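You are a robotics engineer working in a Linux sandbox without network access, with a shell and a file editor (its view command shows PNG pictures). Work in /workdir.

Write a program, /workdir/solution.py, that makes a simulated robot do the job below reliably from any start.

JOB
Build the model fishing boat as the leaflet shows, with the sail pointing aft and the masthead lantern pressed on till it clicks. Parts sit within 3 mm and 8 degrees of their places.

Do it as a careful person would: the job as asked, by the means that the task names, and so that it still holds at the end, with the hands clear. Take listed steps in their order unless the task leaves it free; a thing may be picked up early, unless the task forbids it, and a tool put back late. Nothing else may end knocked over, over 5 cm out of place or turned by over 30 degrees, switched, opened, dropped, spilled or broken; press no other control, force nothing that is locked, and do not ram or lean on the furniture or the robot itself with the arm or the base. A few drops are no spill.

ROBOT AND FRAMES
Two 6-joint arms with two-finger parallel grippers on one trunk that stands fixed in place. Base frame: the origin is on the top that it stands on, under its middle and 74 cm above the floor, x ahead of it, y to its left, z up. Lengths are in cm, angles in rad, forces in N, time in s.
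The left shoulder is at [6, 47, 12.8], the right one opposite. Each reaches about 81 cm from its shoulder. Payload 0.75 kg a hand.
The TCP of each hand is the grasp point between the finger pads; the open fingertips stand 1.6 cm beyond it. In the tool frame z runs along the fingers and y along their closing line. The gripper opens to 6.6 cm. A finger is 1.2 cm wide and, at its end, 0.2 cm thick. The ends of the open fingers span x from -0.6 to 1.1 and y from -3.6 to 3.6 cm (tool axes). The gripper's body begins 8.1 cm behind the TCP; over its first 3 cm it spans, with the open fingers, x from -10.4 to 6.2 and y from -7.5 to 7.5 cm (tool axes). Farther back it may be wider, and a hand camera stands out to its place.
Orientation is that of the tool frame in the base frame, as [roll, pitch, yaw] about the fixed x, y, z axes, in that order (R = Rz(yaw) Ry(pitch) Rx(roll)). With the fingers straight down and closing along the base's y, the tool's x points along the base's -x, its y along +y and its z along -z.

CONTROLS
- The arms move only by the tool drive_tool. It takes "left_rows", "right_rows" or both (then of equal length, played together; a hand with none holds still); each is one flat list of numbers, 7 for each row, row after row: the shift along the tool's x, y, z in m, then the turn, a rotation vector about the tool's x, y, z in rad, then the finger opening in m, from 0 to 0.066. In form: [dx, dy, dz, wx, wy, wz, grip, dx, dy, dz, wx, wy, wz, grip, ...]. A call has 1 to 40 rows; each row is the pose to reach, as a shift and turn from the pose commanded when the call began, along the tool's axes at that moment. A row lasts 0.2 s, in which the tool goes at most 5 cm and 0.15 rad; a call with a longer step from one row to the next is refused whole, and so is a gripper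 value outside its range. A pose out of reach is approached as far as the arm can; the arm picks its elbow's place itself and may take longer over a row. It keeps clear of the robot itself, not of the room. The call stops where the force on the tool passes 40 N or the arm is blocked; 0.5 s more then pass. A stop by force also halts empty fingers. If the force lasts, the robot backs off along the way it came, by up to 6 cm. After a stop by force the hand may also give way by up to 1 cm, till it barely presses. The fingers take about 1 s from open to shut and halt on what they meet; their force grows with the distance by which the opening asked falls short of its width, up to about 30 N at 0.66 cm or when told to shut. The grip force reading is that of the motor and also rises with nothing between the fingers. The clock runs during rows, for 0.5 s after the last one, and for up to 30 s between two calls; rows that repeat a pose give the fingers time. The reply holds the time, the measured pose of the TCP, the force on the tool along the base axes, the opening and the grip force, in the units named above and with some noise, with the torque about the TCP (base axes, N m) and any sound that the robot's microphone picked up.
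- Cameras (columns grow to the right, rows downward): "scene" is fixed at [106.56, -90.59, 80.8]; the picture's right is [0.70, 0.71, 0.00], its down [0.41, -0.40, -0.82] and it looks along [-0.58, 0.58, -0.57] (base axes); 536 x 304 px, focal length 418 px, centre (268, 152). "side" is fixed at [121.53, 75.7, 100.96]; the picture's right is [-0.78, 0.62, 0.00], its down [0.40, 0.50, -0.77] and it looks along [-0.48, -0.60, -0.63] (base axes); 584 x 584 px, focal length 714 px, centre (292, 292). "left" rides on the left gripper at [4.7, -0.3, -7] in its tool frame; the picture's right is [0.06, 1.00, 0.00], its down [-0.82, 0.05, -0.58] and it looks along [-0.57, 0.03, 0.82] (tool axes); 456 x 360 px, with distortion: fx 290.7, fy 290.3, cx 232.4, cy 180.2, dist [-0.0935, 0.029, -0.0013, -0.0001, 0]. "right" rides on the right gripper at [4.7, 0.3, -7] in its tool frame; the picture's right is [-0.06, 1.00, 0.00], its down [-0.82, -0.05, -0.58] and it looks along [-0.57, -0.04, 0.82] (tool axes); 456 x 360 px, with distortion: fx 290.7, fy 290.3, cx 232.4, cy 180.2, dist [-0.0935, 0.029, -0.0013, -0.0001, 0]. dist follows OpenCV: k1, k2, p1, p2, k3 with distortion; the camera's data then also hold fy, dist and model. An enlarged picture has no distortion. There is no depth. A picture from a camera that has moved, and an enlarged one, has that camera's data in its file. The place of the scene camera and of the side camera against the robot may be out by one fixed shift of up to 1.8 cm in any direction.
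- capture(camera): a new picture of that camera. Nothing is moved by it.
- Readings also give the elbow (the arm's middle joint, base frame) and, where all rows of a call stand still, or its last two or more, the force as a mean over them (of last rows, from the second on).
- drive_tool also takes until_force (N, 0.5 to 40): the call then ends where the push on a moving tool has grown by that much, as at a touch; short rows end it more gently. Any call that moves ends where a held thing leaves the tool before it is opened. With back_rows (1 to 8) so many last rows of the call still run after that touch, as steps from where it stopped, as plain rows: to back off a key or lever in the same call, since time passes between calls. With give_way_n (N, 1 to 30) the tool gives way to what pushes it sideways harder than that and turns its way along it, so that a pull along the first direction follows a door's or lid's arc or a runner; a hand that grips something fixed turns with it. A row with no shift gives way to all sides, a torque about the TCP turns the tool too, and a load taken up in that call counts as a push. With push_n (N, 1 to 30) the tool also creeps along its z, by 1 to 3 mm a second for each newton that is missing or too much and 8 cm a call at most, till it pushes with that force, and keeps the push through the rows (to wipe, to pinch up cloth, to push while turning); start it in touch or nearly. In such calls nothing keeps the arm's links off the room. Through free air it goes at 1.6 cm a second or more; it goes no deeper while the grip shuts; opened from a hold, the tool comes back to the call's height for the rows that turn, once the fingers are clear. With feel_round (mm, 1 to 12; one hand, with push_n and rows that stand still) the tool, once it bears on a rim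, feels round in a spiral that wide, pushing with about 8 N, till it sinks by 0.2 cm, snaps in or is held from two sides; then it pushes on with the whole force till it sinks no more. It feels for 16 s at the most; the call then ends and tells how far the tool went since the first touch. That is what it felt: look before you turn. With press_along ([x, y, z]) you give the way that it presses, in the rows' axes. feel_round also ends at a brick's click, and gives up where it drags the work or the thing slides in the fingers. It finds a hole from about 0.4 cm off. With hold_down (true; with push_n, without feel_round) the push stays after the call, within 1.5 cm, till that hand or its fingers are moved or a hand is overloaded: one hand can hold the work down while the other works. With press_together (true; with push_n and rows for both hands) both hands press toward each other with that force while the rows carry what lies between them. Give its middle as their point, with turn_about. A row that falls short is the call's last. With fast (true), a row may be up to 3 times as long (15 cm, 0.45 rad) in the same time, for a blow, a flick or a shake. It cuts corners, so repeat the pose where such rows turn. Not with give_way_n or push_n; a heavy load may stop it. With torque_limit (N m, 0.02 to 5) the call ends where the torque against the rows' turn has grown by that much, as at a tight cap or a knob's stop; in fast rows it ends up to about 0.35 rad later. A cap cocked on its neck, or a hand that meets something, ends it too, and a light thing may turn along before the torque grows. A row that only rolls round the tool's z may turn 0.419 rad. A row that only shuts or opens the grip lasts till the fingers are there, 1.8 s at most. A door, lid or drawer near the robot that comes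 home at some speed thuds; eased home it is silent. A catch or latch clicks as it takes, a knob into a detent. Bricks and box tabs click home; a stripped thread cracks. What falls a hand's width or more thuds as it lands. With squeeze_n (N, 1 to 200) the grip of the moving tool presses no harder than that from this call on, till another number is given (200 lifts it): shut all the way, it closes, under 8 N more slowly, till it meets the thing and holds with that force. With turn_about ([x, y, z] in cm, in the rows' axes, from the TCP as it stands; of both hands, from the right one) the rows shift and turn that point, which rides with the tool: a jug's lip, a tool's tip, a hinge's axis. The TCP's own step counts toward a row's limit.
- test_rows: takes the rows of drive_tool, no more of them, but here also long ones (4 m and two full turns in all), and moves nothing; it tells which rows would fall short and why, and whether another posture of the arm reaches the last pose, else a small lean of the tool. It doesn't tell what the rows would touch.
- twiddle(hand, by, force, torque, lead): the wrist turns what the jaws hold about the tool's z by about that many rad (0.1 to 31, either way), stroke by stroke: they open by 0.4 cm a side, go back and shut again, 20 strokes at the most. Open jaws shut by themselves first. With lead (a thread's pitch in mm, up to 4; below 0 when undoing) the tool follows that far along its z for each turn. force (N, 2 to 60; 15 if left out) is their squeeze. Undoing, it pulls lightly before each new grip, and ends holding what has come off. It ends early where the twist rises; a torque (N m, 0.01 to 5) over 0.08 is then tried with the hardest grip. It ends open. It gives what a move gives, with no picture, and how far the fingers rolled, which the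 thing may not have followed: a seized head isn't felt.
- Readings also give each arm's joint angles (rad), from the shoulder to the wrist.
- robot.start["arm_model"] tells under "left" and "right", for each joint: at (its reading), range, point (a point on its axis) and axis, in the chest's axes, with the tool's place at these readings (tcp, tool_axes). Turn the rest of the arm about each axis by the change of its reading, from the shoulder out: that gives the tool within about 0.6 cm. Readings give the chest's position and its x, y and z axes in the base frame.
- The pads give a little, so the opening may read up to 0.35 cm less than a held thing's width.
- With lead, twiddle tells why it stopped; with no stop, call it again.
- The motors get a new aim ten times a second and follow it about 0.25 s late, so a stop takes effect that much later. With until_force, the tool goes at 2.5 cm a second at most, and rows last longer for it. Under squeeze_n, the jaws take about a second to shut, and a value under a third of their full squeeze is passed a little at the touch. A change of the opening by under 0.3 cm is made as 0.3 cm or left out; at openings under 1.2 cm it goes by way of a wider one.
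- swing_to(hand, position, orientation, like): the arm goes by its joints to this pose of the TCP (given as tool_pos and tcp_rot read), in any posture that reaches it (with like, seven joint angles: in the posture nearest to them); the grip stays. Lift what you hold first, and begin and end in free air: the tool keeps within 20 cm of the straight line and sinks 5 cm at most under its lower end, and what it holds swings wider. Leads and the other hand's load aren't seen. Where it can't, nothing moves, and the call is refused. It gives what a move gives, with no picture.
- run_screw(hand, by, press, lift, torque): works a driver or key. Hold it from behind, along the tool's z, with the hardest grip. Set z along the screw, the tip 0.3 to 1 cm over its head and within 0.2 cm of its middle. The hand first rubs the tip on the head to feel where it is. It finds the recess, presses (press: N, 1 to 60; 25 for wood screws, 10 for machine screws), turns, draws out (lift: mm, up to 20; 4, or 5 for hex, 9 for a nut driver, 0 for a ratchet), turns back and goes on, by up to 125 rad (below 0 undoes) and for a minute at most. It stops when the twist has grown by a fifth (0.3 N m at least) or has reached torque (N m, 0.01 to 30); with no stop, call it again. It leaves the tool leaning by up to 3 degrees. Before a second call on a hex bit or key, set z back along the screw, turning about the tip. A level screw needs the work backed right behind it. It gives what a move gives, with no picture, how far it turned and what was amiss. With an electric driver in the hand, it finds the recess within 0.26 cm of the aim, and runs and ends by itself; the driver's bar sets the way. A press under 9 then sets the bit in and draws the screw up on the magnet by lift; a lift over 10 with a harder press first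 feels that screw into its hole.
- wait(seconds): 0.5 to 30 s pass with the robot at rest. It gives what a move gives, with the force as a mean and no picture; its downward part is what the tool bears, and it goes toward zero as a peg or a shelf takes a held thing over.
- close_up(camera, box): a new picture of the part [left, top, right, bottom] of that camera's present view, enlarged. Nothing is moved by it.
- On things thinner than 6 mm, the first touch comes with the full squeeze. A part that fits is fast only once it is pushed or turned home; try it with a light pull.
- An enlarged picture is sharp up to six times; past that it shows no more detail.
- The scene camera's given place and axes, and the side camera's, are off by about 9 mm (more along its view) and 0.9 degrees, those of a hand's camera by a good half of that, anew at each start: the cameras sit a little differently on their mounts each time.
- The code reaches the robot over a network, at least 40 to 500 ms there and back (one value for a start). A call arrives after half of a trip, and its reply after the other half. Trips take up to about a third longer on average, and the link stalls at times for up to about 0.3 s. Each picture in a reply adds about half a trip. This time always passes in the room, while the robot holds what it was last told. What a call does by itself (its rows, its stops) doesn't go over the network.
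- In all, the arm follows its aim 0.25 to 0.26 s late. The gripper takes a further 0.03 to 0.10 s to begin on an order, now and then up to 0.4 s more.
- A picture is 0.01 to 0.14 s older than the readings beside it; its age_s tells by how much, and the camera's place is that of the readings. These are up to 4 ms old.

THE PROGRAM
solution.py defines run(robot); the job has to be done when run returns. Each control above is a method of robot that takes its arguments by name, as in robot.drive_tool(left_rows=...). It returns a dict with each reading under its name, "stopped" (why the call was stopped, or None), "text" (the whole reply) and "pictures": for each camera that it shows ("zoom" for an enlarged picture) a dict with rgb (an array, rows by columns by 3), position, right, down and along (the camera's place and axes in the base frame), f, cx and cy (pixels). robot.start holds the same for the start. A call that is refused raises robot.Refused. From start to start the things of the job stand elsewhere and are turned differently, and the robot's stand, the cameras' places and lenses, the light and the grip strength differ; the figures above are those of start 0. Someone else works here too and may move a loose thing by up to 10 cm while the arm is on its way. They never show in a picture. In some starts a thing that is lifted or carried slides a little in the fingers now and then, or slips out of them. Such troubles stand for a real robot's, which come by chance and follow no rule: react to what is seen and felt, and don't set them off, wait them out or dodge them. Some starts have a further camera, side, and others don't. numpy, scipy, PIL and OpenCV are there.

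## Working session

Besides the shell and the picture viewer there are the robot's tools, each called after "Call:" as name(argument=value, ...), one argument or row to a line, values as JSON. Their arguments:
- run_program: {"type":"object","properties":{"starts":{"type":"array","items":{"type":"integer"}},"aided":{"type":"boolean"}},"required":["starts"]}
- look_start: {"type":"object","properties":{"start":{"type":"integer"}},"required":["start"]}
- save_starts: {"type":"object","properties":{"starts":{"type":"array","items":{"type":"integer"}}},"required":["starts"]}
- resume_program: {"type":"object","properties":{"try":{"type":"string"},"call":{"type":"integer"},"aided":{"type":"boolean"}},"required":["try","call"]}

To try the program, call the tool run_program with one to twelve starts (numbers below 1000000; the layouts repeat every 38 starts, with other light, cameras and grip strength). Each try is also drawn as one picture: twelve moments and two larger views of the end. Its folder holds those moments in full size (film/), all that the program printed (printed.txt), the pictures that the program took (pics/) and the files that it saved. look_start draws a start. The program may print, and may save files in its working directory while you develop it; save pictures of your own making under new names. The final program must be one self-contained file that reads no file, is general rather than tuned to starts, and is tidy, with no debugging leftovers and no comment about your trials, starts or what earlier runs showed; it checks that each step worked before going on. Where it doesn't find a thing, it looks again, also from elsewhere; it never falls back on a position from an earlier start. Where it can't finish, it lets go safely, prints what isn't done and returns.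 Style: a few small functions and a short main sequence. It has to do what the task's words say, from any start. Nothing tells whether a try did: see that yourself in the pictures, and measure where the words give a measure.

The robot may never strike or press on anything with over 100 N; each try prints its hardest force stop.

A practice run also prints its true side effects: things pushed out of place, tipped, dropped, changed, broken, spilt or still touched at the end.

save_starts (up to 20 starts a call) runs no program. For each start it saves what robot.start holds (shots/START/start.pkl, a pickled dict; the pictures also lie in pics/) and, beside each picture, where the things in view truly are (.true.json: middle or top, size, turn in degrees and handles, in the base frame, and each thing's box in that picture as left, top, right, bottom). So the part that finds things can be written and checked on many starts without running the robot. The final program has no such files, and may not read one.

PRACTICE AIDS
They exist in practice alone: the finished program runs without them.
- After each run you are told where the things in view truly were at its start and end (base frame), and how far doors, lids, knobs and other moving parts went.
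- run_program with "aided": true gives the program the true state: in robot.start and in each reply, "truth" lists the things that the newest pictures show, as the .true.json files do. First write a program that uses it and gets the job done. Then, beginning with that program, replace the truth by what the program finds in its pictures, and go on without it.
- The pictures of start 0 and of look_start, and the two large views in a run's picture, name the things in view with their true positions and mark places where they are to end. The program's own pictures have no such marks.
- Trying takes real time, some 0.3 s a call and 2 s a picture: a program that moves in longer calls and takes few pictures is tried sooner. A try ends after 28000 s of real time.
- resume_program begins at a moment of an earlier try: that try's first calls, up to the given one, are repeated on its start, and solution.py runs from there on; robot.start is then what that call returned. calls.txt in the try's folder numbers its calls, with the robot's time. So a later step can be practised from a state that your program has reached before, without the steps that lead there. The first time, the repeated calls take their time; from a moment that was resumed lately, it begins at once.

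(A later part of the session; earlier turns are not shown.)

```bash
cd /workdir && cat src/a_head.py src/b_shape.py src/c_models.py
```

```text
"""Builds the model fishing boat.

Every part is found by fitting a solid model of it to the edges in camera pictures. The same fit,
over several cameras at once, measures a held part against its seat while the arm lines it up.
Lengths are in cm; poses are 4 x 4 matrices in the base frame unless stated otherwise.
"""
import functools
import itertools

import cv2
import numpy as np
from scipy.optimize import least_squares
from scipy.spatial.transform import Rotation

inv, norm = np.linalg.inv, np.linalg.norm


# ---------------------------------------------------------------- poses

def pose(shift=(0, 0, 0), turn=(0, 0, 0)):
    T = np.eye(4)
    T[:3, :3] = cv2.Rodrigues(np.array(turn, float))[0]
    T[:3, 3] = shift
    return T


def at(x=0.0, y=0.0, z=0.0, yaw=0.0):
    return pose((x, y, z), (0, 0, np.radians(yaw)))


def turn_of(T):
    return Rotation.from_matrix(T[:3, :3]).as_rotvec()


def difference(A, B):
    """The shift and turn that take pose B to pose A."""
    return np.r_[A[:3, 3] - B[:3, 3], turn_of(A @ inv(B))]


def yaw_of(T):
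    return np.degrees(np.arctan2(T[1, 0], T[0, 0]))


def tilt_of(T):
    return np.degrees(np.arccos(np.clip(T[2, 2], -1, 1)))


def apply(T, points):
    return np.asarray(points, float) @ T[:3, :3].T + T[:3, 3]


def carried(poses, points):
    """The points as each of several poses places them."""
    return points @ poses[:, :3, :3].swapaxes(1, 2) + poses[:, None, :3, 3]


def unit(v):
    return v / (norm(v, axis=-1, keepdims=True) + 1e-12)


# ---------------------------------------------------------------- solid models

SIDES = 24
NOTHING = (1e3, -1, -1, -1, 0, 0, 0)


def loft(lower, upper, colour, outlined=True):
    """A convex solid between two rings of corners that run anticlockwise."""
    return [(np.array(lower, float), np.array(upper, float), colour, outlined)]


def ring(outline, z):
    return [(x, y, z) for x, y in outline]


def block(length, width, z0, z1, colour, x=0.0, y=0.0, outlined=True):
    corners = [(x + i * length / 2, y + j * width / 2) for i, j in ((1, 1), (-1, 1), (-1, -1), (1, -1))]
    return loft(ring(corners, z0), ring(corners, z1), colour, outlined)


def lathe(profile, colour, x=0.0, y=0.0):
    """A turned solid from its (radius, height) profile."""
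    angles = np.arange(SIDES) * 2 * np.pi / SIDES
    rings = [ring(zip(x + r * np.cos(angles), y + r * np.sin(angles)), z) for r, z in profile]
    return [solid for pair in zip(rings, rings[1:]) for solid in loft(*pair, colour)]


def rod(radius, z0, z1, colour, x=0.0, y=0.0, bevel=0.0):
    top = [(radius, z1 - bevel), (radius - bevel, z1)] if bevel else [(radius, z1)]
    return lathe([(radius, z0)] + top, colour, x, y)


def moved(solids, T):
    return [(apply(T, lower), apply(T, upper), *rest) for lower, upper, *rest in solids]


class Shape:
    """Convex solids and thin dark lines, prepared for ray casting and for tracing their edges."""

    def __init__(self, solids, lines=()):
        self.recipe = solids
        self.planes = np.tile([0.0, 0, 0, 1], (len(solids), SIDES + 2, 1))
        self.colours = np.array([solid[2] for solid in solids], float)
        self.solids = corners = [np.vstack(solid[:2]) for solid in solids]
        self.corners = np.vstack(corners)
        self.middle = (self.corners.min(0) + self.corners.max(0)) / 2
        self.radius = norm(self.corners - self.middle, axis=1).max()
        self.centres = np.array([c.mean(0) for c in corners])
        self.radii = np.array([norm(c - c.mean(0), axis=1).max() for c in corners])
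        edges = [(a, b, (0, 0, 1), (0, 0, 1), (1, 1, 0)) for a, b in lines]
        for k, (lower, upper, _, outlined) in enumerate(solids):
            next_lower, next_upper = np.roll(lower, -1, 0), np.roll(upper, -1, 0)
            sides = unit(np.cross(next_upper - lower, upper - next_lower))
            caps = -unit(np.cross(lower, next_lower).sum(0)), unit(np.cross(upper, next_upper).sum(0))
            normals = np.vstack([sides, *caps])
            self.planes[k, :len(normals)] = np.c_[normals, (corners[k] @ normals.T).max(0)]
            for i in range(len(sides) if outlined else 0):
                for a, b, other in ((lower[i], next_lower[i], caps[0]), (upper[i], next_upper[i], caps[1]),
                                    (lower[i], upper[i], sides[i - 1])):
                    edges.append((a, b, sides[i], other, (sides[i] @ other < 0.8, 0, 0)))
        self.starts, self.ends, self.faces_a, self.faces_b, flags = np.array(edges, float).reshape(-1, 5, 3).swapaxes(0, 1)
        self.sharp, self.is_line = flags[:, 0] > 0, flags[:, 1] > 0

    def samples(self):
        """Points spread along the edges."""
        points = np.linspace(self.starts, self.ends, 12).reshape(-1, 3)
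        return points[np.unique(np.round(points / 0.8), axis=0, return_index=True)[1]]

    def cast(self, origin, rays):
        """Distance, colour and surface normal where each ray first meets the shape."""
        towards = self.centres - origin
        ray, solid = np.nonzero((towards ** 2).sum(1) - (rays @ towards.T) ** 2 < self.radii ** 2)
        planes = self.planes[solid]
        slope = (planes[:, :, :3] @ rays[ray][:, :, None])[:, :, 0] + 1e-12
        reach = (self.planes[:, :, 3] - self.planes[:, :, :3] @ origin)[solid] / slope
        entries = np.where(slope < 0, reach, -np.inf)
        entry = entries.max(1)
        hits = np.flatnonzero((entry > 0) & (entry < np.where(slope > 0, reach, np.inf).min(1)))
        hits = hits[np.argsort(-entry[hits])]
        found = np.tile(NOTHING, (len(rays), 1))
        found[ray[hits]] = np.c_[entry[hits], self.colours[solid[hits]], planes[hits, entries[hits].argmax(1), :3]]
        return found

    def distance(self, points, within):
        """How far each point is from the shape, counted up to within."""
        point, solid = np.nonzero(norm(points[:, None] - self.centres, axis=2) < self.radii + within)
        planes = self.planes[solid]
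        found = np.full(len(points), float(within))
        np.minimum.at(found, point, ((planes[:, :, :3] @ points[point][:, :, None])[:, :, 0] - planes[:, :, 3]).max(1))
        return found


class Body:
    """Anything with a pose, on its own or riding on a parent: a part, a hand, a camera."""

    def __init__(self, name, shape=None, local=None, parent=None):
        self.name, self.shape, self.local, self.parent = name, shape, local, parent

    @property
    def pose(self):
        return self.parent.pose @ self.local if self.parent else self.local

    @property
    def place(self):
        return self.pose[:3, 3]

    @property
    def middle(self):
        return apply(self.pose, self.shape.middle)

    def chain(self):
        return [self] + (self.parent.chain() if self.parent else [])

    def ride_on(self, parent):
        self.local, self.parent = inv(parent.pose) @ self.pose if parent else self.pose, parent


# ---------------------------------------------------------------- the kit

WOOD, DECK, TABLE, BROWN = (140, 100, 65), (150, 118, 78), (130, 102, 78), (45, 30, 20)
WHITE, CREAM, BRASS, DARK = (168, 162, 156), (160, 143, 100), (90, 60, 8), (22, 21, 21)
RED, GREEN, YELLOW, BLUE = (124, 22, 8), (10, 92, 35), (135, 95, 4), (35, 60, 92)
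ORANGE, RUST, TEAL = (165, 70, 25), (100, 40, 13), (55, 88, 85)
DECK_Z, TRAY_Z = 6.2, 0.5


def on_wall(solids, yaw, distance):
    """Stands solids that were drawn flat on the upright wall that faces -y, turned by yaw."""
    return moved(solids, at(yaw=yaw) @ at(y=-distance) @ pose(turn=(np.pi / 2, 0, 0)))


def hull_shape():
    side = [(-15.5, 2.58), (-14.82, 3.59), (-13.09, 4.48), (-10.15, 5.09), (-4.04, 5.5), (2.98, 5.4),
            (7.46, 4.71), (10.83, 3.58), (13.42, 2.08), (15.5, 0.22)]
    rail, z = np.array([(x, -y) for x, y in side] + side[::-1]), DECK_Z
    keel, waterline = ring(rail * (0.75, 0.3), 1.5), ring(rail * (0.9, 0.8), z - 3)
    solids = (block(24.83, 8.33, 0, 1.2, DARK) + loft(keel, waterline, BROWN, False)
              + loft(waterline, ring(rail, z - 0.1), TEAL, False) + loft(ring(rail, z - 0.1), ring(rail, z), DECK, False)
              + block(1.62, 1.62, z, z + 1.75, BRASS, -13.4) + block(1, 1, z, z + 1.754, DARK, -13.4)
              + rod(0.945, z, z + 1.73, BRASS, 7.4) + rod(0.6, z, z + 1.734, DARK, 7.4))
    for x, radius, height in ((-9.9, 0.39, 1.6), (-5.8, 0.295, 6.05), (-3.2, 0.295, 6.05), (11.49, 0.28, 1.05)):
        solids += rod(radius, z, z + height, WOOD, x, bevel=0.1)
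    for k in (-1, 1):
        solids += block(0.37, 4.44, z, z + 0.75, BROWN, 2.4 + k * 1.54) + block(3.45, 0.37, z, z + 0.75, BROWN, 2.4, k * 2.035)
    for a, b in zip(rail, np.roll(rail, 1, 0)):
        heading = np.degrees(np.arctan2(*(b - a)[::-1]))
        solids += moved(rod(0.195, 0, norm(b - a), WHITE), at(*a, z, heading) @ pose(turn=(0, np.pi / 2, 0)))
    seams = [(-15.2, 15), (-15.2, 13.7), (-15.2, 12.2), (-14.4, 10.3), (-12, 7)]
    return Shape(solids, [[(x, 1.1 * k, z + 0.005) for x in seams[abs(k)]] for k in range(-4, 5)])


def tray_shape():
    centres = np.repeat([(8.9, 11.9), (-8.9, 11.9), (-8.9, -11.9), (8.9, -11.9)], 4, axis=0)
    angles = (np.arange(4)[:, None] + np.linspace(0, 1, 4)).ravel() * np.pi / 2
    outer, inner = (centres + r * np.c_[np.cos(angles), np.sin(angles)] for r in (1.09, 0.69))
    solids = loft(ring(outer, 0), ring(outer, TRAY_Z - 0.01), TEAL, False)
    for i in range(len(outer)):
        piece = [outer[i - 1], outer[i], inner[i], inner[i - 1]]
        solids += loft(ring(piece, TRAY_Z), ring(piece, 1.05), TEAL)
    return Shape(solids)


def leaflet_shape():
    sheet = [[(21 * i, y + j, z) for i, j in ((1, 0.3), (-1, 0.3), (-1, 0), (1, 0))] for y, z in ((-9.55, 0.2), (4.07, 26.35))]
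    foot = [(20.5, 9.6, 0), (-20.5, 9.6, 0), (-20.5, -9, 0), (20.5, -9, 0)]
    return Shape(loft(*sheet, WHITE) + loft(foot, np.array(sheet[1]) * (0.97, 1, 0.97), WHITE, False))


def cabin_solids():
    solids = block(6.01, 5.01, 0, 2.35, WHITE)
    for k in (-1, 1):
        solids += rod(0.32, -0.004, 2.354, DARK, 1.3 * k)
        solids += on_wall(sum((rod(0.46, 0, 0.015, DARK, x, 1.145) for x in (-1.8, 0, 1.8)), []), 90 + 90 * k, 2.505)
    return solids


def wheelhouse_solids():
    solids = block(4.61, 4.0, 0, 2.76, CREAM)
    for k in (-1, 1):
        solids += rod(0.32, -0.004, 2.764, DARK, 1.3 * k)
        solids += on_wall(sum((block(0.99, 1.08, 0, 0.03, DARK, x, 1.825) for x in (-1.3, 0, 1.3)), []), 90 + 90 * k, 2.0)
        solids += on_wall(sum((block(1.38, 1.08, 0, 0.03, DARK, x, 1.825) for x in (-0.9, 0.9)), []), 90 * k, 2.305)
    return solids


def roof_solids():
    return (block(6.6, 5.39, 0, 1.14, RED) + rod(0.5, 1.14, 2.28, WOOD, -1.5, bevel=0.1)
            + rod(0.25, 1.14, 2.1, WOOD, 2.1, 1.7, 0.1) + rod(0.25, 1.14, 2.1, WOOD, 2.1, -1.7, 0.1))


def side_lantern_solids(colour):
    return rod(0.705, 0, 0.265, BRASS) + lathe([(0.685, 0.265), (0.685, 1.475), (0.39, 1.8)], colour)


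def lifebuoy_solids():
    return lathe([(1.3, 0), (1.5, 0.19), (1.5, 0.81), (1.3, 1.0)], ORANGE) + rod(0.62, -0.004, 1.004, ORANGE)


def funnel_solids():
    return rod(1.2, 0, 5.16, YELLOW) + rod(1.212, 3.99, 5.05, DARK) + rod(0.94, 5, 5.164, DARK)


def sail_solids():
    cloth = [(-0.4, 3.25), (-0.4, 9.44), (-3.0, 8.0), (-5.19, 3.65)]
    return (block(1, 1, 0, 1.8, WOOD) + rod(0.605, 1.8, 11.15, WOOD, bevel=0.12)
            + on_wall(loft(ring(cloth, -0.18), ring(cloth, 0.18), RUST), 0, 0))


def hatch_solids():
    return (block(2.55, 3.55, 0, 0.73, BROWN) + block(3.56, 4.54, 0.73, 1.76, BLUE)
            + block(0.4, 4.6, 1.76, 1.86, BLUE, -1) + block(0.4, 4.6, 1.76, 1.86, BLUE, 1))


def capstan_solids():
    return lathe([(1.195, 0), (1.195, 1.32), (0.9, 1.6), (0.9, 1.9), (1.195, 2.18), (1.1, 2.6)], DARK)


def foremast_solids():
    return rod(0.605, 0, 8.1, WOOD, bevel=0.05) + rod(0.35, 8.1, 11.95, WOOD, bevel=0.15)


def barrel_solids():
    return rod(1.31, 0, 1.33, WHITE) + rod(1.32, 0.5, 0.86, BLUE) + rod(0.37, -0.004, 1.334, DARK)


def masthead_solids():
    return lathe([(0.805, 0), (0.805, 1.45), (0.33, 2.05)], BRASS) + rod(0.815, 0.46, 1.29, CREAM)


class Part(Body):
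    """A part of the boat.

    It belongs at seat on the body named carrier and slides down by travel to get there. It looks
    the same after a turn by period degrees (0: round). The fingertips take it at one of heights,
    across widths (along its y, then along its x)."""

    def __init__(self, name, solids, carrier, seat, travel, period, heights, widths):
        super().__init__(name, Shape(solids))
        self.carrier, self.seat, self.travel, self.period = carrier, at(*seat), travel, period
        self.heights, self.widths = heights, widths
        self.top = self.shape.corners[:, 2].max()


def kit():
    """The parts in the leaflet's order. The hull's x points to the bow and its y to port."""
    return [
        Part("cabin", cabin_solids(), "hull", (-4.5, 0, DECK_Z), 6.1, 180, (1.1,), (5.0, 6.0)),
        Part("wheelhouse", wheelhouse_solids(), "hull", (-4.5, 0, 8.6), 3.7, 180, (1.3,), (4.0, 4.6)),
        Part("roof", roof_solids(), "hull", (-4.5, 0, 11.4), 0.9, 360, (0.6,), (5.4,)),
        Part("red lantern", side_lantern_solids(RED), "roof", (2.1, 1.7, 1.2), 0.9, 0, (0.9,), (1.4,)),
        Part("green lantern", side_lantern_solids(GREEN), "roof", (2.1, -1.7, 1.2), 0.9, 0, (0.9,), (1.4,)),
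        Part("lifebuoy", lifebuoy_solids(), "roof", (-1.5, 0, 1.2), 1.1, 0, (0.5,), (3.0,)),
        Part("funnel", funnel_solids(), "hull", (-9.9, 0, DECK_Z), 1.6, 0, (3.2, 4.2), (2.4,)),
        Part("sail", sail_solids(), "hull", (-13.4, 0, DECK_Z), 1.8, 360, (10.1,), (1.2,)),
        Part("hatch cover", hatch_solids(), "hull", (2.4, 0, DECK_Z), 0.8, 180, (1.25,), (4.6, 3.6)),
        Part("capstan", capstan_solids(), "hull", (11.5, 0, DECK_Z), 1.1, 0, (0.9,), (2.4,)),
        Part("foremast", foremast_solids(), "hull", (7.4, 0, DECK_Z), 1.8, 0, (6.8,), (1.2,)),
        Part("barrel", barrel_solids(), "foremast", (0, 0, 8.1), 3.9, 0, (0.65,), (2.6,)),
        Part("masthead lantern", masthead_solids(), "foremast", (0, 0, 11.0), 1.0, 0, (0.7,), (1.6,)),
    ]


def hand_shape(opening):
    """The gripper in the tool frame. Only the ends of the fingers are exact enough to be traced."""
    solids = block(4.4, 15, -12, -7.6, DARK, outlined=False) + block(5.6, 4.8, -14.5, -9, DARK, -7.6, outlined=False)
    solids += block(6, 6, -22, -12, DARK, outlined=False)
    for k in (1, -1):
        root, middle, tip = ([(x, k * (opening / 2 + y), z) for x, y in ((x1, y1), (x0, y1), (x0, y0), (x1, y0))][::k]
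                             for x0, x1, y0, y1, z in ((-2.9, 2.9, 0.85, 2.7, -6.8), (-2.02, 1.82, 0.52, 2.44, -3.5),
                                                       (-0.135, 0.846, 0.0, 0.14, 1.59)))
        solids += loft(root, middle, DARK, False) + loft(middle, tip, DARK)
    return Shape(solids)
```

```bash
cd /workdir && cat src/d_fit.py src/e_arm.py
```

```text
# ---------------------------------------------------------------- fitting models to pictures

def camera_pose(picture):
    T = pose(picture["position"])
    T[:3, :3] = Rotation.from_matrix(np.array([picture[k] for k in ("right", "down", "along")]).T).as_matrix()
    return T


def tone(rgb):
    """Log brightness, scaled down, and two log hue ratios: differences of these hardly depend on the light."""
    return np.log(np.asarray(rgb, np.float32) + 20) @ np.float32([[0.2, 0.7, 0.4], [0.2, -0.7, 0.4], [0.2, 0, -0.8]])


class View:
    """A picture and the camera that took it."""

    def __init__(self, picture, camera):
        self.camera = camera
        self.rgb = picture["rgb"].astype(np.float32)
        self.size = np.array(self.rgb.shape[1::-1])
        self.focal = np.array([picture["f"], picture.get("fy", picture["f"])])
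        self.centre = np.array([picture["cx"], picture["cy"]]) - 0.5
        self.lens = np.array(picture.get("dist", np.zeros(5)))

    def project(self, points):
        p = apply(inv(self.camera.pose), points)
        x, y = p[..., 0] / np.maximum(p[..., 2], 0.3), p[..., 1] / np.maximum(p[..., 2], 0.3)
        k1, k2, p1, p2, k3 = self.lens
        r2 = np.minimum(x * x + y * y, 1.5)
        radial = 1 + r2 * (k1 + r2 * (k2 + r2 * k3))
        bent = (x * radial + 2 * p1 * x * y + p2 * (r2 + 2 * x * x), y * radial + p1 * (r2 + 2 * y * y) + 2 * p2 * x * y)
        return np.stack(bent, -1) * self.focal + self.centre

    def scale(self, points):
        """Pixels to the centimetre at these points."""
        return self.focal[0] / norm(points - self.camera.place, axis=-1)

    def shows(self, pixels, border=3):
        return ((pixels > border) & (pixels < self.size - 1 - border)).all(-1)

    def may_show(self, body):
        x, y, z = apply(inv(self.camera.pose), body.middle)
        low, high = -1.1 * self.centre / self.focal, 1.1 * (self.size - self.centre) / self.focal
        low, high = np.minimum(low, low / 1.1), np.maximum(high, high / 1.1)
        return bool(((low * z - (x, y)) / np.hypot(1, low) < body.shape.radius).all()
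                    and (((x, y) - high * z) / np.hypot(1, high) < body.shape.radius).all())

    def colours(self, pixels):
        return cv2.remap(self.rgb, pixels.astype(np.float32), None, cv2.INTER_LINEAR, borderMode=cv2.BORDER_REPLICATE)

    def coarse(self, shrink):
        """The picture made smaller, and its edges as vectors of twice their normal's angle."""
        small = cv2.resize(self.rgb, None, fx=1 / shrink, fy=1 / shrink, interpolation=cv2.INTER_AREA)
        smooth = cv2.GaussianBlur(small, (0, 0), 0.7)
        gx, gy = [cv2.Sobel(smooth, -1, *order) / 8 for order in ((1, 0), (0, 1))]
        energy = (gx * gx + gy * gy).sum(2) + (0.04 * (smooth.mean(2) + 40)) ** 2
        return small, np.dstack([(gx * gx - gy * gy).sum(2) / energy, 2 * (gx * gy).sum(2) / energy])


def doubled(normals):
    a, b = normals.T
    return np.float32([a * a - b * b, 2 * a * b]).T


def cast(bodies, origin, targets):
    """Distance, colour and normal of what is seen from origin in the direction of each target."""
    rays = unit(targets - origin)
    seen = np.tile(NOTHING, (len(rays), 1))
    for body in bodies:
        T, towards = body.pose, body.middle - origin
        near = np.flatnonzero(towards @ towards - (rays @ towards) ** 2 < body.shape.radius ** 2)
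        if len(near):
            hits = body.shape.cast(apply(inv(T), origin), rays[near] @ T[:3, :3])
            nearer = hits[:, 0] < seen[near, 0]
            seen[near[nearer]] = hits[nearer]
    return seen


class Outline:
    """Points along the edges of one body that a view should show, given all bodies around."""

    def __init__(self, view, body, bodies, count):
        self.view, self.body = view, body
        shape, T, eye = body.shape, body.pose, view.camera.place
        to_eye = apply(inv(T), eye) - shape.starts
        front_a, front_b = (to_eye * shape.faces_a).sum(1) > 0, (to_eye * shape.faces_b).sum(1) > 0
        edges = np.flatnonzero((front_a != front_b) | (front_a & shape.sharp))
        spans = shape.ends - shape.starts
        pixels = view.project(apply(T, shape.starts[edges, None] + np.linspace(0, 1, 9)[:, None] * spans[edges, None]))
        lengths = norm(np.diff(np.clip(pixels, 0, view.size), axis=1), axis=2)
        lengths *= view.shows(pixels[:, 1:]) | view.shows(pixels[:, :-1])
        marks = np.arange(0.5, lengths.sum(), max(3.0, lengths.sum() / count))
        place = np.interp(marks, np.r_[0, np.cumsum(lengths + 1e-9)], np.arange(lengths.size + 1) / 8)
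        edge = edges[place.astype(int)]
        points, along = shape.starts[edge] + place[:, None] % 1 * spans[edge], unit(spans[edge])
        world = apply(T, points)
        across = unit(np.cross(world - eye, along @ T[:3, :3].T)) / view.scale(world)[:, None]
        on, plus, minus = np.split(cast(bodies, eye, np.vstack([world, world + 0.3 * across, world - 0.3 * across])), 3)
        contrast = norm(plus[:, 1:4] - minus[:, 1:4], axis=1) > 1
        step = abs(plus[:, 0] - minus[:, 0]) > 0.3 + 4 * norm(across, axis=1)
        crease = (plus[:, 4:] * minus[:, 4:]).sum(1) < 0.4
        keep = ((on[:, 0] > norm(world - eye, axis=1) - 0.05) & (contrast | step | crease | shape.is_line[edge])
                & view.shows(view.project(world)))
        self.points, self.along, self.is_line = points[keep], along[keep], shape.is_line[edge[keep]]
        change = tone(plus[keep, 1:4]) - tone(minus[keep, 1:4])
        known = (plus[keep, 1] >= 0) & (minus[keep, 1] >= 0) & (norm(change, axis=1) > 0.25)
        self.polarity = unit(change) * known[:, None]
        self.scale = view.scale(world[keep])
        self.support = np.zeros(len(self.points))

    def pixels(self):
        """Where the points fall in the picture, and the edge normals there."""
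        pixels, further = self.view.project(apply(self.body.pose, [self.points, self.points + 0.01 * self.along]))
        return pixels, unit(further - pixels)[:, ::-1] * (-1, 1)

    def motion(self, movers):
        """Pixel motion of each point for a small shift and turn of each mover, in its parent's axes."""
        C, world = self.view.camera.pose, apply(self.body.pose, self.points)
        p = apply(inv(C), world)
        gain = (C[:3, :2].T - (p[:, :2] / p[:, 2:])[:, :, None] * C[:3, 2]) * (self.view.focal[0] / p[:, 2])[:, None, None]
        result = np.zeros((len(p), 2, len(movers), 6))
        for k, mover in enumerate(movers):
            sign = (mover in self.body.chain()) - (mover in self.view.camera.chain())
            if sign:
                axes = sign * (mover.parent.pose[:3, :3] if mover.parent else np.eye(3))
                result[:, :, k, :3] = gain @ axes
                result[:, :, k, 3:] = np.cross((world - mover.place)[:, None], gain) @ axes
        return result.reshape(len(p), 2, 6 * len(movers))

    def match(self, spread):
        """Offset along each normal to the likeliest picture edge within some spreads, and the normals."""
        pixels, normals = self.pixels()
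        reach = np.ceil(min(3 * spread.max(), 60)) + 3
        offsets = np.arange(-reach, reach + 0.1, 0.5)
        line = pixels[:, None] + offsets[:, None] * normals[:, None]
        profile = sum(self.view.colours(line + k * normals[:, None, ::-1] * (1, -1)) for k in (-1, 0, 1)) / 3
        grey = cv2.transform(profile, np.full((1, 3), 1 / 3))
        strength = np.where(self.is_line[:, None], 6 * smoothed(smoothed(grey, 1.5, True), 1.5, True),
                            length(smoothed(profile, 1.5, True))) / (smoothed(grey, 4) + 40)
        change = smoothed(tone(profile), 2.5, True)
        agreement = np.clip(0.3 + 1.5 * (change @ self.polarity[:, :, None])[:, :, 0] / (length(change) + 1e-9), 0, 1)
        agreement[~self.polarity.any(1)] = 1
        left, mid, right = strength[:, :-2], strength[:, 1:-1], strength[:, 2:]
        where = offsets[1:-1] + 0.25 * np.clip((right - left) / np.maximum(2 * mid - left - right, 1e-9), -1, 1)
        clear = np.clip((mid - 0.006) / 0.03, 0, 1) * ((mid > left) & (mid >= right)) * agreement[:, 1:-1]
        odds = clear * np.sqrt(np.maximum(mid, 0) / (mid * clear).max(1, keepdims=True).clip(1e-6))
        odds = odds * np.exp(-0.5 * (where / spread[:, None]) ** 2)
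        best = np.arange(len(pixels)), odds.argmax(1)
        self.support = odds[best] / (odds.sum(1) + 0.15)
        return where[best], normals


def smoothed(rows, sigma, slope=False):
    """Each row, or its slope, after Gaussian smoothing."""
    x = np.arange(-int(3.5 * sigma), int(3.5 * sigma) + 1)
    kernel = cv2.getGaussianKernel(len(x), sigma).T * (x / sigma ** 2 if slope else 1)
    return cv2.filter2D(rows, -1, kernel, borderType=cv2.BORDER_REPLICATE)


def length(image):
    return np.sqrt(cv2.transform(image * image, np.ones((1, 3))))


def trace(views, shown, bodies):
    """The outlines of the shown bodies in each view."""
    outlines = []
    for view in views:
        around = [body for body in bodies if view.may_show(body)]
        outlines += [Outline(view, body, around, 1200 if body.name == "hull" else 300) for body in shown if body in around]
    return [outline for outline in outlines if len(outline.points)]


def nudge(movers, steps):
    for mover, step in zip(movers, steps.reshape(-1, 6)):
        T = pose(turn=step[3:]) @ mover.local
        T[:3, 3] = mover.local[:3, 3] + step[:3]
        mover.local = T


def stiffness(slack):
    return 1 / np.maximum(np.concatenate(list(slack.values())), 1e-5) ** 2


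class Fit:
    """Moves bodies until the outlines of the shown ones lie on the pictures' edges.

    slack maps each body that may move to how far it may be out (three shifts, three turns, in its
    parent's axes). spread is how far (cm) the outlines may be off to begin with."""

    def __init__(self, views, shown, bodies, slack, spread, priors=None):
        priors = priors or [body.local for body in slack]
        for spreads in np.split(np.geomspace(spread, 0.02, 12), 2):
            self.outlines = trace(views, shown, bodies)
            for spread in spreads:
                normal = np.diag(stiffness(slack))
                pull = normal @ np.concatenate([difference(prior, body.local) for body, prior in zip(slack, priors)])
                for outline in self.outlines:
                    blur = np.hypot(0.8, spread * outline.scale)
                    offset, normals = outline.match(blur)
                    rows = (normals[:, None] @ outline.motion(slack))[:, 0]
                    weighted = rows.T * 0.3 * outline.support / blur ** 2
                    normal += weighted @ rows
                    pull += weighted @ offset
                nudge(slack, np.linalg.solve(normal, pull))
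        covariance = inv(normal)
        self.covariance = {body: covariance[6 * k:6 * k + 6, 6 * k:6 * k + 6] for k, body in enumerate(slack)}

    def support(self, *bodies):
        """The share of these bodies' outlines (or of all) that lies on edges."""
        shares = [outline.support for outline in self.outlines if not bodies or outline.body in bodies]
        return sum(share.sum() for share in shares) / (sum(map(len, shares)) + 5)


def search(view, shown, bodies, slack, reach, rolls=(0,)):
    """Moves bodies roughly into place from a guess that is up to reach pixels, and a roll, out in one view."""
    outlines = trace([view], shown, bodies)
    if not outlines:
        return
    shrink = float(np.clip(reach / 16, 1, 6))
    small, edges = view.coarse(shrink)
    slopes = np.dstack([cv2.Sobel(tone(small), -1, *order) / 8 for order in ((1, 0), (0, 1))])
    r = int(reach / shrink)
    features = np.dstack([slopes / np.sqrt((slopes ** 2).sum(2, keepdims=True) + 0.04 ** 2), edges])
    features = np.pad(features, ((r, r), (r, r), (0, 0)))
    pixels, normals = (np.vstack(part) for part in zip(*(o.pixels() for o in outlines)))
    polarity = np.vstack([o.polarity for o in outlines])
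    steps = ~np.concatenate([o.is_line for o in outlines])
    weights = np.float32(np.hstack([normals[:, :1] * polarity, normals[:, 1:] * polarity, doubled(normals) / 2]))
    best, shifts = -np.inf, None
    for roll in rolls:
        rolled = (pixels - pixels.mean(0)) @ at(yaw=roll)[:2, :2].T + pixels.mean(0)
        cells = np.clip((rolled + 0.5) / shrink, 0, np.array(small.shape[1::-1]) - 1).astype(int)
        score = np.zeros((2 * r + 1, 2 * r + 1), np.float32)
        for (x, y), weight in zip(cells[steps], weights[steps]):
            score += features[y:y + 2 * r + 1, x:x + 2 * r + 1] @ weight
        _, peak, _, cell = cv2.minMaxLoc(score)
        if peak > best:
            best, shifts = peak, rolled + (np.array(cell) - r) * shrink - pixels
    rows = np.vstack([o.motion(slack) for o in outlines]).reshape(shifts.size, -1)
    nudge(slack, np.linalg.solve(np.diag(stiffness(slack)) * len(rows) / 10 + rows.T @ rows, rows.T @ shifts.ravel()))


def likeness(colours, colour):
    return np.exp(-((tone(colours) - tone(colour)) ** 2).sum(-1) / 0.12)


class Scanner:
    """Scores one view for a body standing at each place of a level grid."""

    def __init__(self, view, body, others, centre, reach, step):
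        self.view, self.body, self.cells = view, body, 2 * int(reach / step) + 1
        shrink = max(1.0, step * view.scale(centre))
        small, self.edges = view.coarse(shrink)
        self.inside = np.ones(small.shape[:2], np.float32)
        unexplained = self.inside.copy()
        for other in others:
            for corners, colour in zip(other.shape.solids, other.shape.colours):
                if likeness(body.shape.colours, colour).max() > 0.3:
                    outline = cv2.convexHull(np.int32((view.project(apply(other.pose, corners)) + 0.5) / shrink))
                    cv2.fillConvexPoly(unexplained, outline, 0.4)
        self.likeness = {colour: likeness(small, colour) * unexplained for colour in set(map(tuple, body.shape.colours))}
        lens = np.array([[view.focal[0], 0, view.centre[0] + 0.5 - shrink / 2],
                         [0, view.focal[1], view.centre[1] + 0.5 - shrink / 2], [0, 0, shrink]])
        self.projection = lens @ inv(view.camera.pose)[:3] @ at(-step * (self.cells // 2), -step * (self.cells // 2))
        self.step = step

    def sample(self, image, point):
        """What the image shows of this point of the body, for each place of the grid."""
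        warp = np.column_stack([self.projection[:, :2] * self.step, self.projection @ (*point, 1)])
        return cv2.warpPerspective(image, warp, (self.cells, self.cells), flags=cv2.INTER_LINEAR | cv2.WARP_INVERSE_MAP)

    def shares(self):
        """For each place: the shares of matching edges, of matching colours, and of the body in view."""
        view, body = self.view, self.body
        outline = Outline(view, body, [body], 250 if body.name == "hull" else 100)
        corners = view.project(apply(body.pose, body.shape.corners))
        grid = np.dstack(np.meshgrid(*np.linspace(corners.min(0), corners.max(0), 11)[1:-1].T)).reshape(-1, 2)
        rays = unit(np.c_[(grid - view.centre) / view.focal, np.ones(len(grid))] @ view.camera.pose[:3, :3].T)
        hits = cast([body], view.camera.place, view.camera.place + rays)
        surface = [(view.camera.place + hit[0] * ray, tuple(hit[1:4])) for hit, ray in zip(hits, rays) if hit[1] >= 0]
        steps = ~outline.is_line
        if not steps.any() or not surface:
            return np.zeros((3, self.cells, self.cells))
        edges = zip(apply(body.pose, outline.points[steps]), doubled(outline.pixels()[1][steps]))
        return np.array([sum(cv2.transform(self.sample(self.edges, point), normal[None]) for point, normal in edges) / steps.sum(),
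                         sum(self.sample(self.likeness[colour], point) for point, colour in surface) / len(surface),
                         np.mean([self.sample(self.inside, point) for point, _ in surface[::6]], 0)])


def scan(views, body, others, guesses, reach, step):
    """For each guess, the best pose within a level shift of it: a list of (score, pose), best first."""
    scanners = [Scanner(view, body, others, guesses[0][:3, 3], reach, step) for view in views]
    found = []
    for body.local in guesses:
        edges, colours, seen = sum(scanner.shares() for scanner in scanners)
        _, score, _, cell = cv2.minMaxLoc(np.sqrt(edges.clip(0) * colours) / np.maximum(seen + 0.1, 1))
        found.append((score, at(*(np.array(cell) - len(seen) // 2) * step) @ body.local))
    return sorted(found, key=lambda entry: -entry[0])


# ---------------------------------------------------------------- the arms

UPPER_ARM, FOREARM, WRIST, LIMB_RADIUS = 30.59, 30.0, 19.97, 3.0
JOINT_RANGE = np.array([(-2.9, -1.5, 0.33, -2.6, 0.12, -2.9), (2.9, 1.37, 2.8, 2.6, 2.1, 2.9)])
JOINT_STIFFNESS = np.array([4300, 26500, 22700, 7800, 3700, 1040])  # N cm / rad
FINGERTIPS = np.array([0.4, 0, 1.59])
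OPEN = 6.6


class Trouble(Exception):
    """A step did not go as it should."""


def spin(axis, angles):
    T = np.tile(np.eye(4), np.shape(angles) + (1, 1))
    i, j = {"y": (2, 0), "z": (0, 1)}[axis]
    T[..., i, i] = T[..., j, j] = np.cos(angles)
    T[..., j, i], T[..., i, j] = np.sin(angles), -np.sin(angles)
    return T


def links(joints):
    """Elbow, wrist and tool poses from the shoulder. At all joints zero the arm points straight up."""
    q = np.moveaxis(joints, -1, 0)
    elbow = spin("z", q[0]) @ spin("y", q[1]) @ at(z=UPPER_ARM)
    wrist = elbow @ spin("y", q[2]) @ at(z=FOREARM)
    return elbow, wrist, wrist @ spin("z", q[3]) @ spin("y", q[4]) @ spin("z", q[5]) @ at(z=WRIST)


def joint_angles(tool):
    """The inverse of links, elbow up. For a pose out of reach the arm is stretched out towards it."""
    x, y, z = np.moveaxis(tool[..., :3, 3] - WRIST * tool[..., :3, 2], -1, 0)
    bend = np.arccos(np.clip((x * x + y * y + z * z - UPPER_ARM ** 2 - FOREARM ** 2) / (2 * UPPER_ARM * FOREARM), -1, 0.985))
    waist = np.arctan2(y, x)
    lean = np.arctan2(np.hypot(x, y), z) - np.arctan2(FOREARM * np.sin(bend), UPPER_ARM + FOREARM * np.cos(bend))
    M = spin("y", -lean - bend) @ spin("z", -waist) @ tool
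    return np.stack([waist, lean, bend, np.arctan2(M[..., 1, 2], M[..., 0, 2]), np.arccos(M[..., 2, 2].clip(-1, 1)),
                     np.arctan2(M[..., 2, 1], -M[..., 2, 0])], -1)


def pointing(tips, heading, pitch):
    """The tool pose with its fingertips at tips, pitched from straight down towards heading (degrees)."""
    return at(*tips, heading) @ spin("y", np.radians(180 - pitch)) @ pose(-FINGERTIPS)


class Arm:
    """One arm. It learns how its readings differ from the truth and how far each joint trails its aim."""

    ERRORS = np.array([0.9] * 3 + [0.012] * 3 + [0.015, 0.008, 0.012, 0.05, 0.05, 0.05] + [0.1] * 3 + [0.006] * 3)

    def __init__(self, robot, side):
        self.robot, self.side = robot, side
        self.shoulder = pose(np.add(robot.start["arm_model"][side]["point"][1], robot.start["chest position"]))
        self.errors, self.sightings, self.remainder = np.zeros(18), [], np.eye(4)
        self.rising, self.trim, self.push = np.ones(6, int), np.zeros((2, 6)), 0.0
        self.hand, self.load, self.grip, self.opening = Body(side + " hand"), None, OPEN, None
        self.read(robot.start)
        self.aim = self.joints
        self.camera = Body(side, local=inv(self.reading) @ camera_pose(robot.start["pictures"][side]), parent=self.hand)
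        self.home = pointing(self.shoulder[:3, 3] * (1, 1.12, 1) + (26, 0, 12), 0, 10)

    def read(self, reply):
        self.reply = reply
        self.reading = pose(reply[self.side + "_tool_pos"], Rotation.from_euler("xyz", reply[self.side + "_tcp_rot"]).as_rotvec())
        self.joints = joint_angles(inv(self.shoulder) @ self.reading)
        self.hand.local = self.hand_at(self.joints)
        if reply[self.side + "_gripper_width"] != self.opening:
            self.opening = reply[self.side + "_gripper_width"]
            self.hand.shape = hand_shape(self.opening)

    def model(self, joints, errors):
        return self.shoulder @ pose(errors[:3], errors[3:6]) @ links(joints + errors[6:12])[2] @ pose(errors[12:15], errors[15:])

    def hand_at(self, joints):
        return self.model(joints, self.errors) @ self.remainder

    def joints_for(self, hand):
        base = self.shoulder @ pose(self.errors[:3], self.errors[3:6])
        return joint_angles(inv(base) @ hand @ inv(pose(self.errors[12:15], self.errors[15:]) @ self.remainder)) - self.errors[6:12]

    def limbs(self, joints):
        """Points along the middle of the upper arm, which is cranked backwards, the elbow and the forearm."""
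        elbow, wrist, _ = (self.shoulder @ pose(self.errors[:3], self.errors[3:6]) @ link for link in links(joints + self.errors[6:12]))
        upper = np.vstack([np.linspace((-1.8, 0, -21.5), (-5.8, 0, -1.2), 8), (0, 3, 0), (0, -3, 0)])
        return np.hstack([carried(elbow, upper), carried(wrist, np.linspace((0, 0, -FOREARM), (0, 0, 0), 11))])

    def learn(self, covariance):
        """Takes the hand's present pose, which was just fitted to pictures, as a measurement."""
        weight = np.linalg.cholesky(inv(covariance + np.diag([0.06] * 3 + [0.002] * 3) ** 2)).T
        self.sightings = [s for s in self.sightings if norm(s[0] - self.joints) > 0.05] + [(self.joints, self.hand.pose, weight)]
        joints, seen, weights = map(np.array, zip(*self.sightings))

        def misfit(scaled):
            hands = self.model(joints, scaled * self.ERRORS)
            gaps = np.c_[(hands - seen)[:, :3, 3], Rotation.from_matrix((hands @ inv(seen))[:, :3, :3]).as_rotvec()]
            return np.r_[(weights @ gaps[:, :, None]).ravel(), scaled]

        self.errors = least_squares(misfit, self.errors / self.ERRORS, loss="soft_l1", f_scale=2, ftol=1e-3).x * self.ERRORS
        self.remainder = inv(self.model(self.joints, self.errors)) @ self.hand.pose

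    def lags(self, joints):
        """How far each joint's aim has to lie beyond where it is to rest: when falling, and when rising."""
        out = norm(links(joints)[1][:2, 3]) - 50
        return np.array([(-2, -33 - 0.76 * out, -14, -2, -5, -2), (2, -5 - 0.22 * out, -3, 3, 1, 2)]) / 1000 + self.trim

    def lag(self, joints):
        return self.lags(joints)[self.rising, range(6)]

    def jacobian(self, joints, point):
        """Shift and turn of a point of the hand (rows) for each joint's turn (columns)."""
        *moved, still = self.hand_at(joints + 0.001 * np.eye(7, 6)) @ pose(point)
        return np.array([difference(T, still) for T in moved]).T / 0.001

    def follow(self, path, push=None):
        """Drives through these joint positions, one to a row: in free air, or ending with a downward push (N)."""
        aims, farthest = [], self.joints
        for joints, self.push in zip(path, np.linspace(self.push, push or 0, len(path) + 1)[1:]):
            going = abs(joints - farthest) > 0.0025
            self.rising = np.where(going, joints > farthest, self.rising)
            farthest = np.where(going | ((joints > farthest) == self.rising), joints, farthest)
            aims.append(joints + self.lag(joints) - (self.push and self.push * self.jacobian(joints, FINGERTIPS)[2] / JOINT_STIFFNESS))
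        for first in range(0, len(aims), 40):
            self.drive(aims[first:first + 40])
        if push is None:
            self.trim[self.rising, range(6)] += 0.3 * (np.ptp(path, axis=0) > 0.006) * (path[-1] - self.joints).clip(-0.015, 0.015)

    def drive(self, aims):
        """Sends these aims for the joints. The wrist quivers meanwhile, since the arm ignores very small steps."""
        quiver = np.resize([0, 0.014], len(aims))[::-1, None] * np.eye(6)[5]
        steps = inv(links(self.aim)[2]) @ links(aims + quiver)[2]
        rows = [float(value) for step in steps for value in (*step[:3, 3] / 100, *turn_of(step), self.grip / 100)]
        self.read(self.robot.drive_tool(**{self.side + "_rows": rows}))
        self.aim = aims[-1]
        if self.reply["stopped"]:
            self.aim = self.joints + self.lag(self.joints)
            raise Trouble(f"the {self.side} arm stopped: {self.reply['stopped']}")

    def shift(self, gap, point, rows=3):
        """Moves a point of the hand by a small shift and turn, leaving the sticky shoulder joint alone."""
        weights = 1 / np.array([0.01, 0.01, 0.02, 0.01, 0.01, 0.005])
        effect = weights[:, None] * self.jacobian(self.joints, point)
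        ease = np.array([0.001, 1e-5, 0.01, 0.01, 0.01, 0.02])
        step = np.linalg.solve(effect.T @ effect + np.diag(ease ** -2), effect.T @ (weights * gap))
        self.drive(self.aim + step * np.minimum(np.arange(1, rows + 1) / (rows - 2), 1)[:, None])

    def creep(self, hand, point, tolerance):
        """Edges a point of the hand to where this pose has it, going by the readings."""
        for _ in range(8):
            gap = difference(hand @ pose(point), self.hand.pose @ pose(point))
            note("   creep", gap * UNITS)
            if norm(gap[:2]) < tolerance and abs(gap[2]) < 0.1 and abs(gap[5]) < tolerance / 4:
                return
            self.shift(0.75 * gap.clip(-0.5, 0.5), point)

    def glide(self, waypoints, speed=3.0):
        """Joint positions from here through the waypoints, at most speed cm apart, easing in and out."""
        waypoints = np.array([self.joints, *waypoints])
        changes = abs(np.diff(waypoints, axis=0))
        along = np.r_[0, np.cumsum(np.maximum(norm(changes * (75, 75, 45, 0, 0, 0), axis=1), 28 * changes.sum(1)) + 1e-6)]
        rows = int(np.ceil(along[-1] / speed)) + 3
        pace = np.minimum(np.minimum(np.arange(1, rows + 1) / 2, np.arange(rows, 0, -1) ** 1.5 / 8), 1)
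        return np.array([np.interp(np.cumsum(pace) / pace.sum() * along[-1], along, column) for column in waypoints.T]).T

    def move(self, hand, speed=1.0, push=None):
        """Takes the hand to this pose in a straight line."""
        step = difference(hand, self.hand.pose)
        line = [pose(self.hand.place + k * step[:3], k * step[3:]) @ pose(-self.hand.place) @ self.hand.pose for k in np.linspace(0, 1, 7)[1:]]
        path = self.glide(self.joints_for(np.array(line)), speed)
        self.follow([*path, path[-1]], push)

        self.grip = min(opening, OPEN)
        self.drive([self.aim] * 2)

    def swing_home(self):
        """Goes home in a way that leaves no doubt about the arm's aim."""
        self.read(self.robot.swing_to(hand=self.side, position=self.home[:3, 3].tolist(),
                                      orientation=Rotation.from_matrix(self.home[:3, :3]).as_euler("xyz").tolist()))
        self.aim, self.push = joint_angles(inv(self.shoulder) @ self.home), 0.0
```

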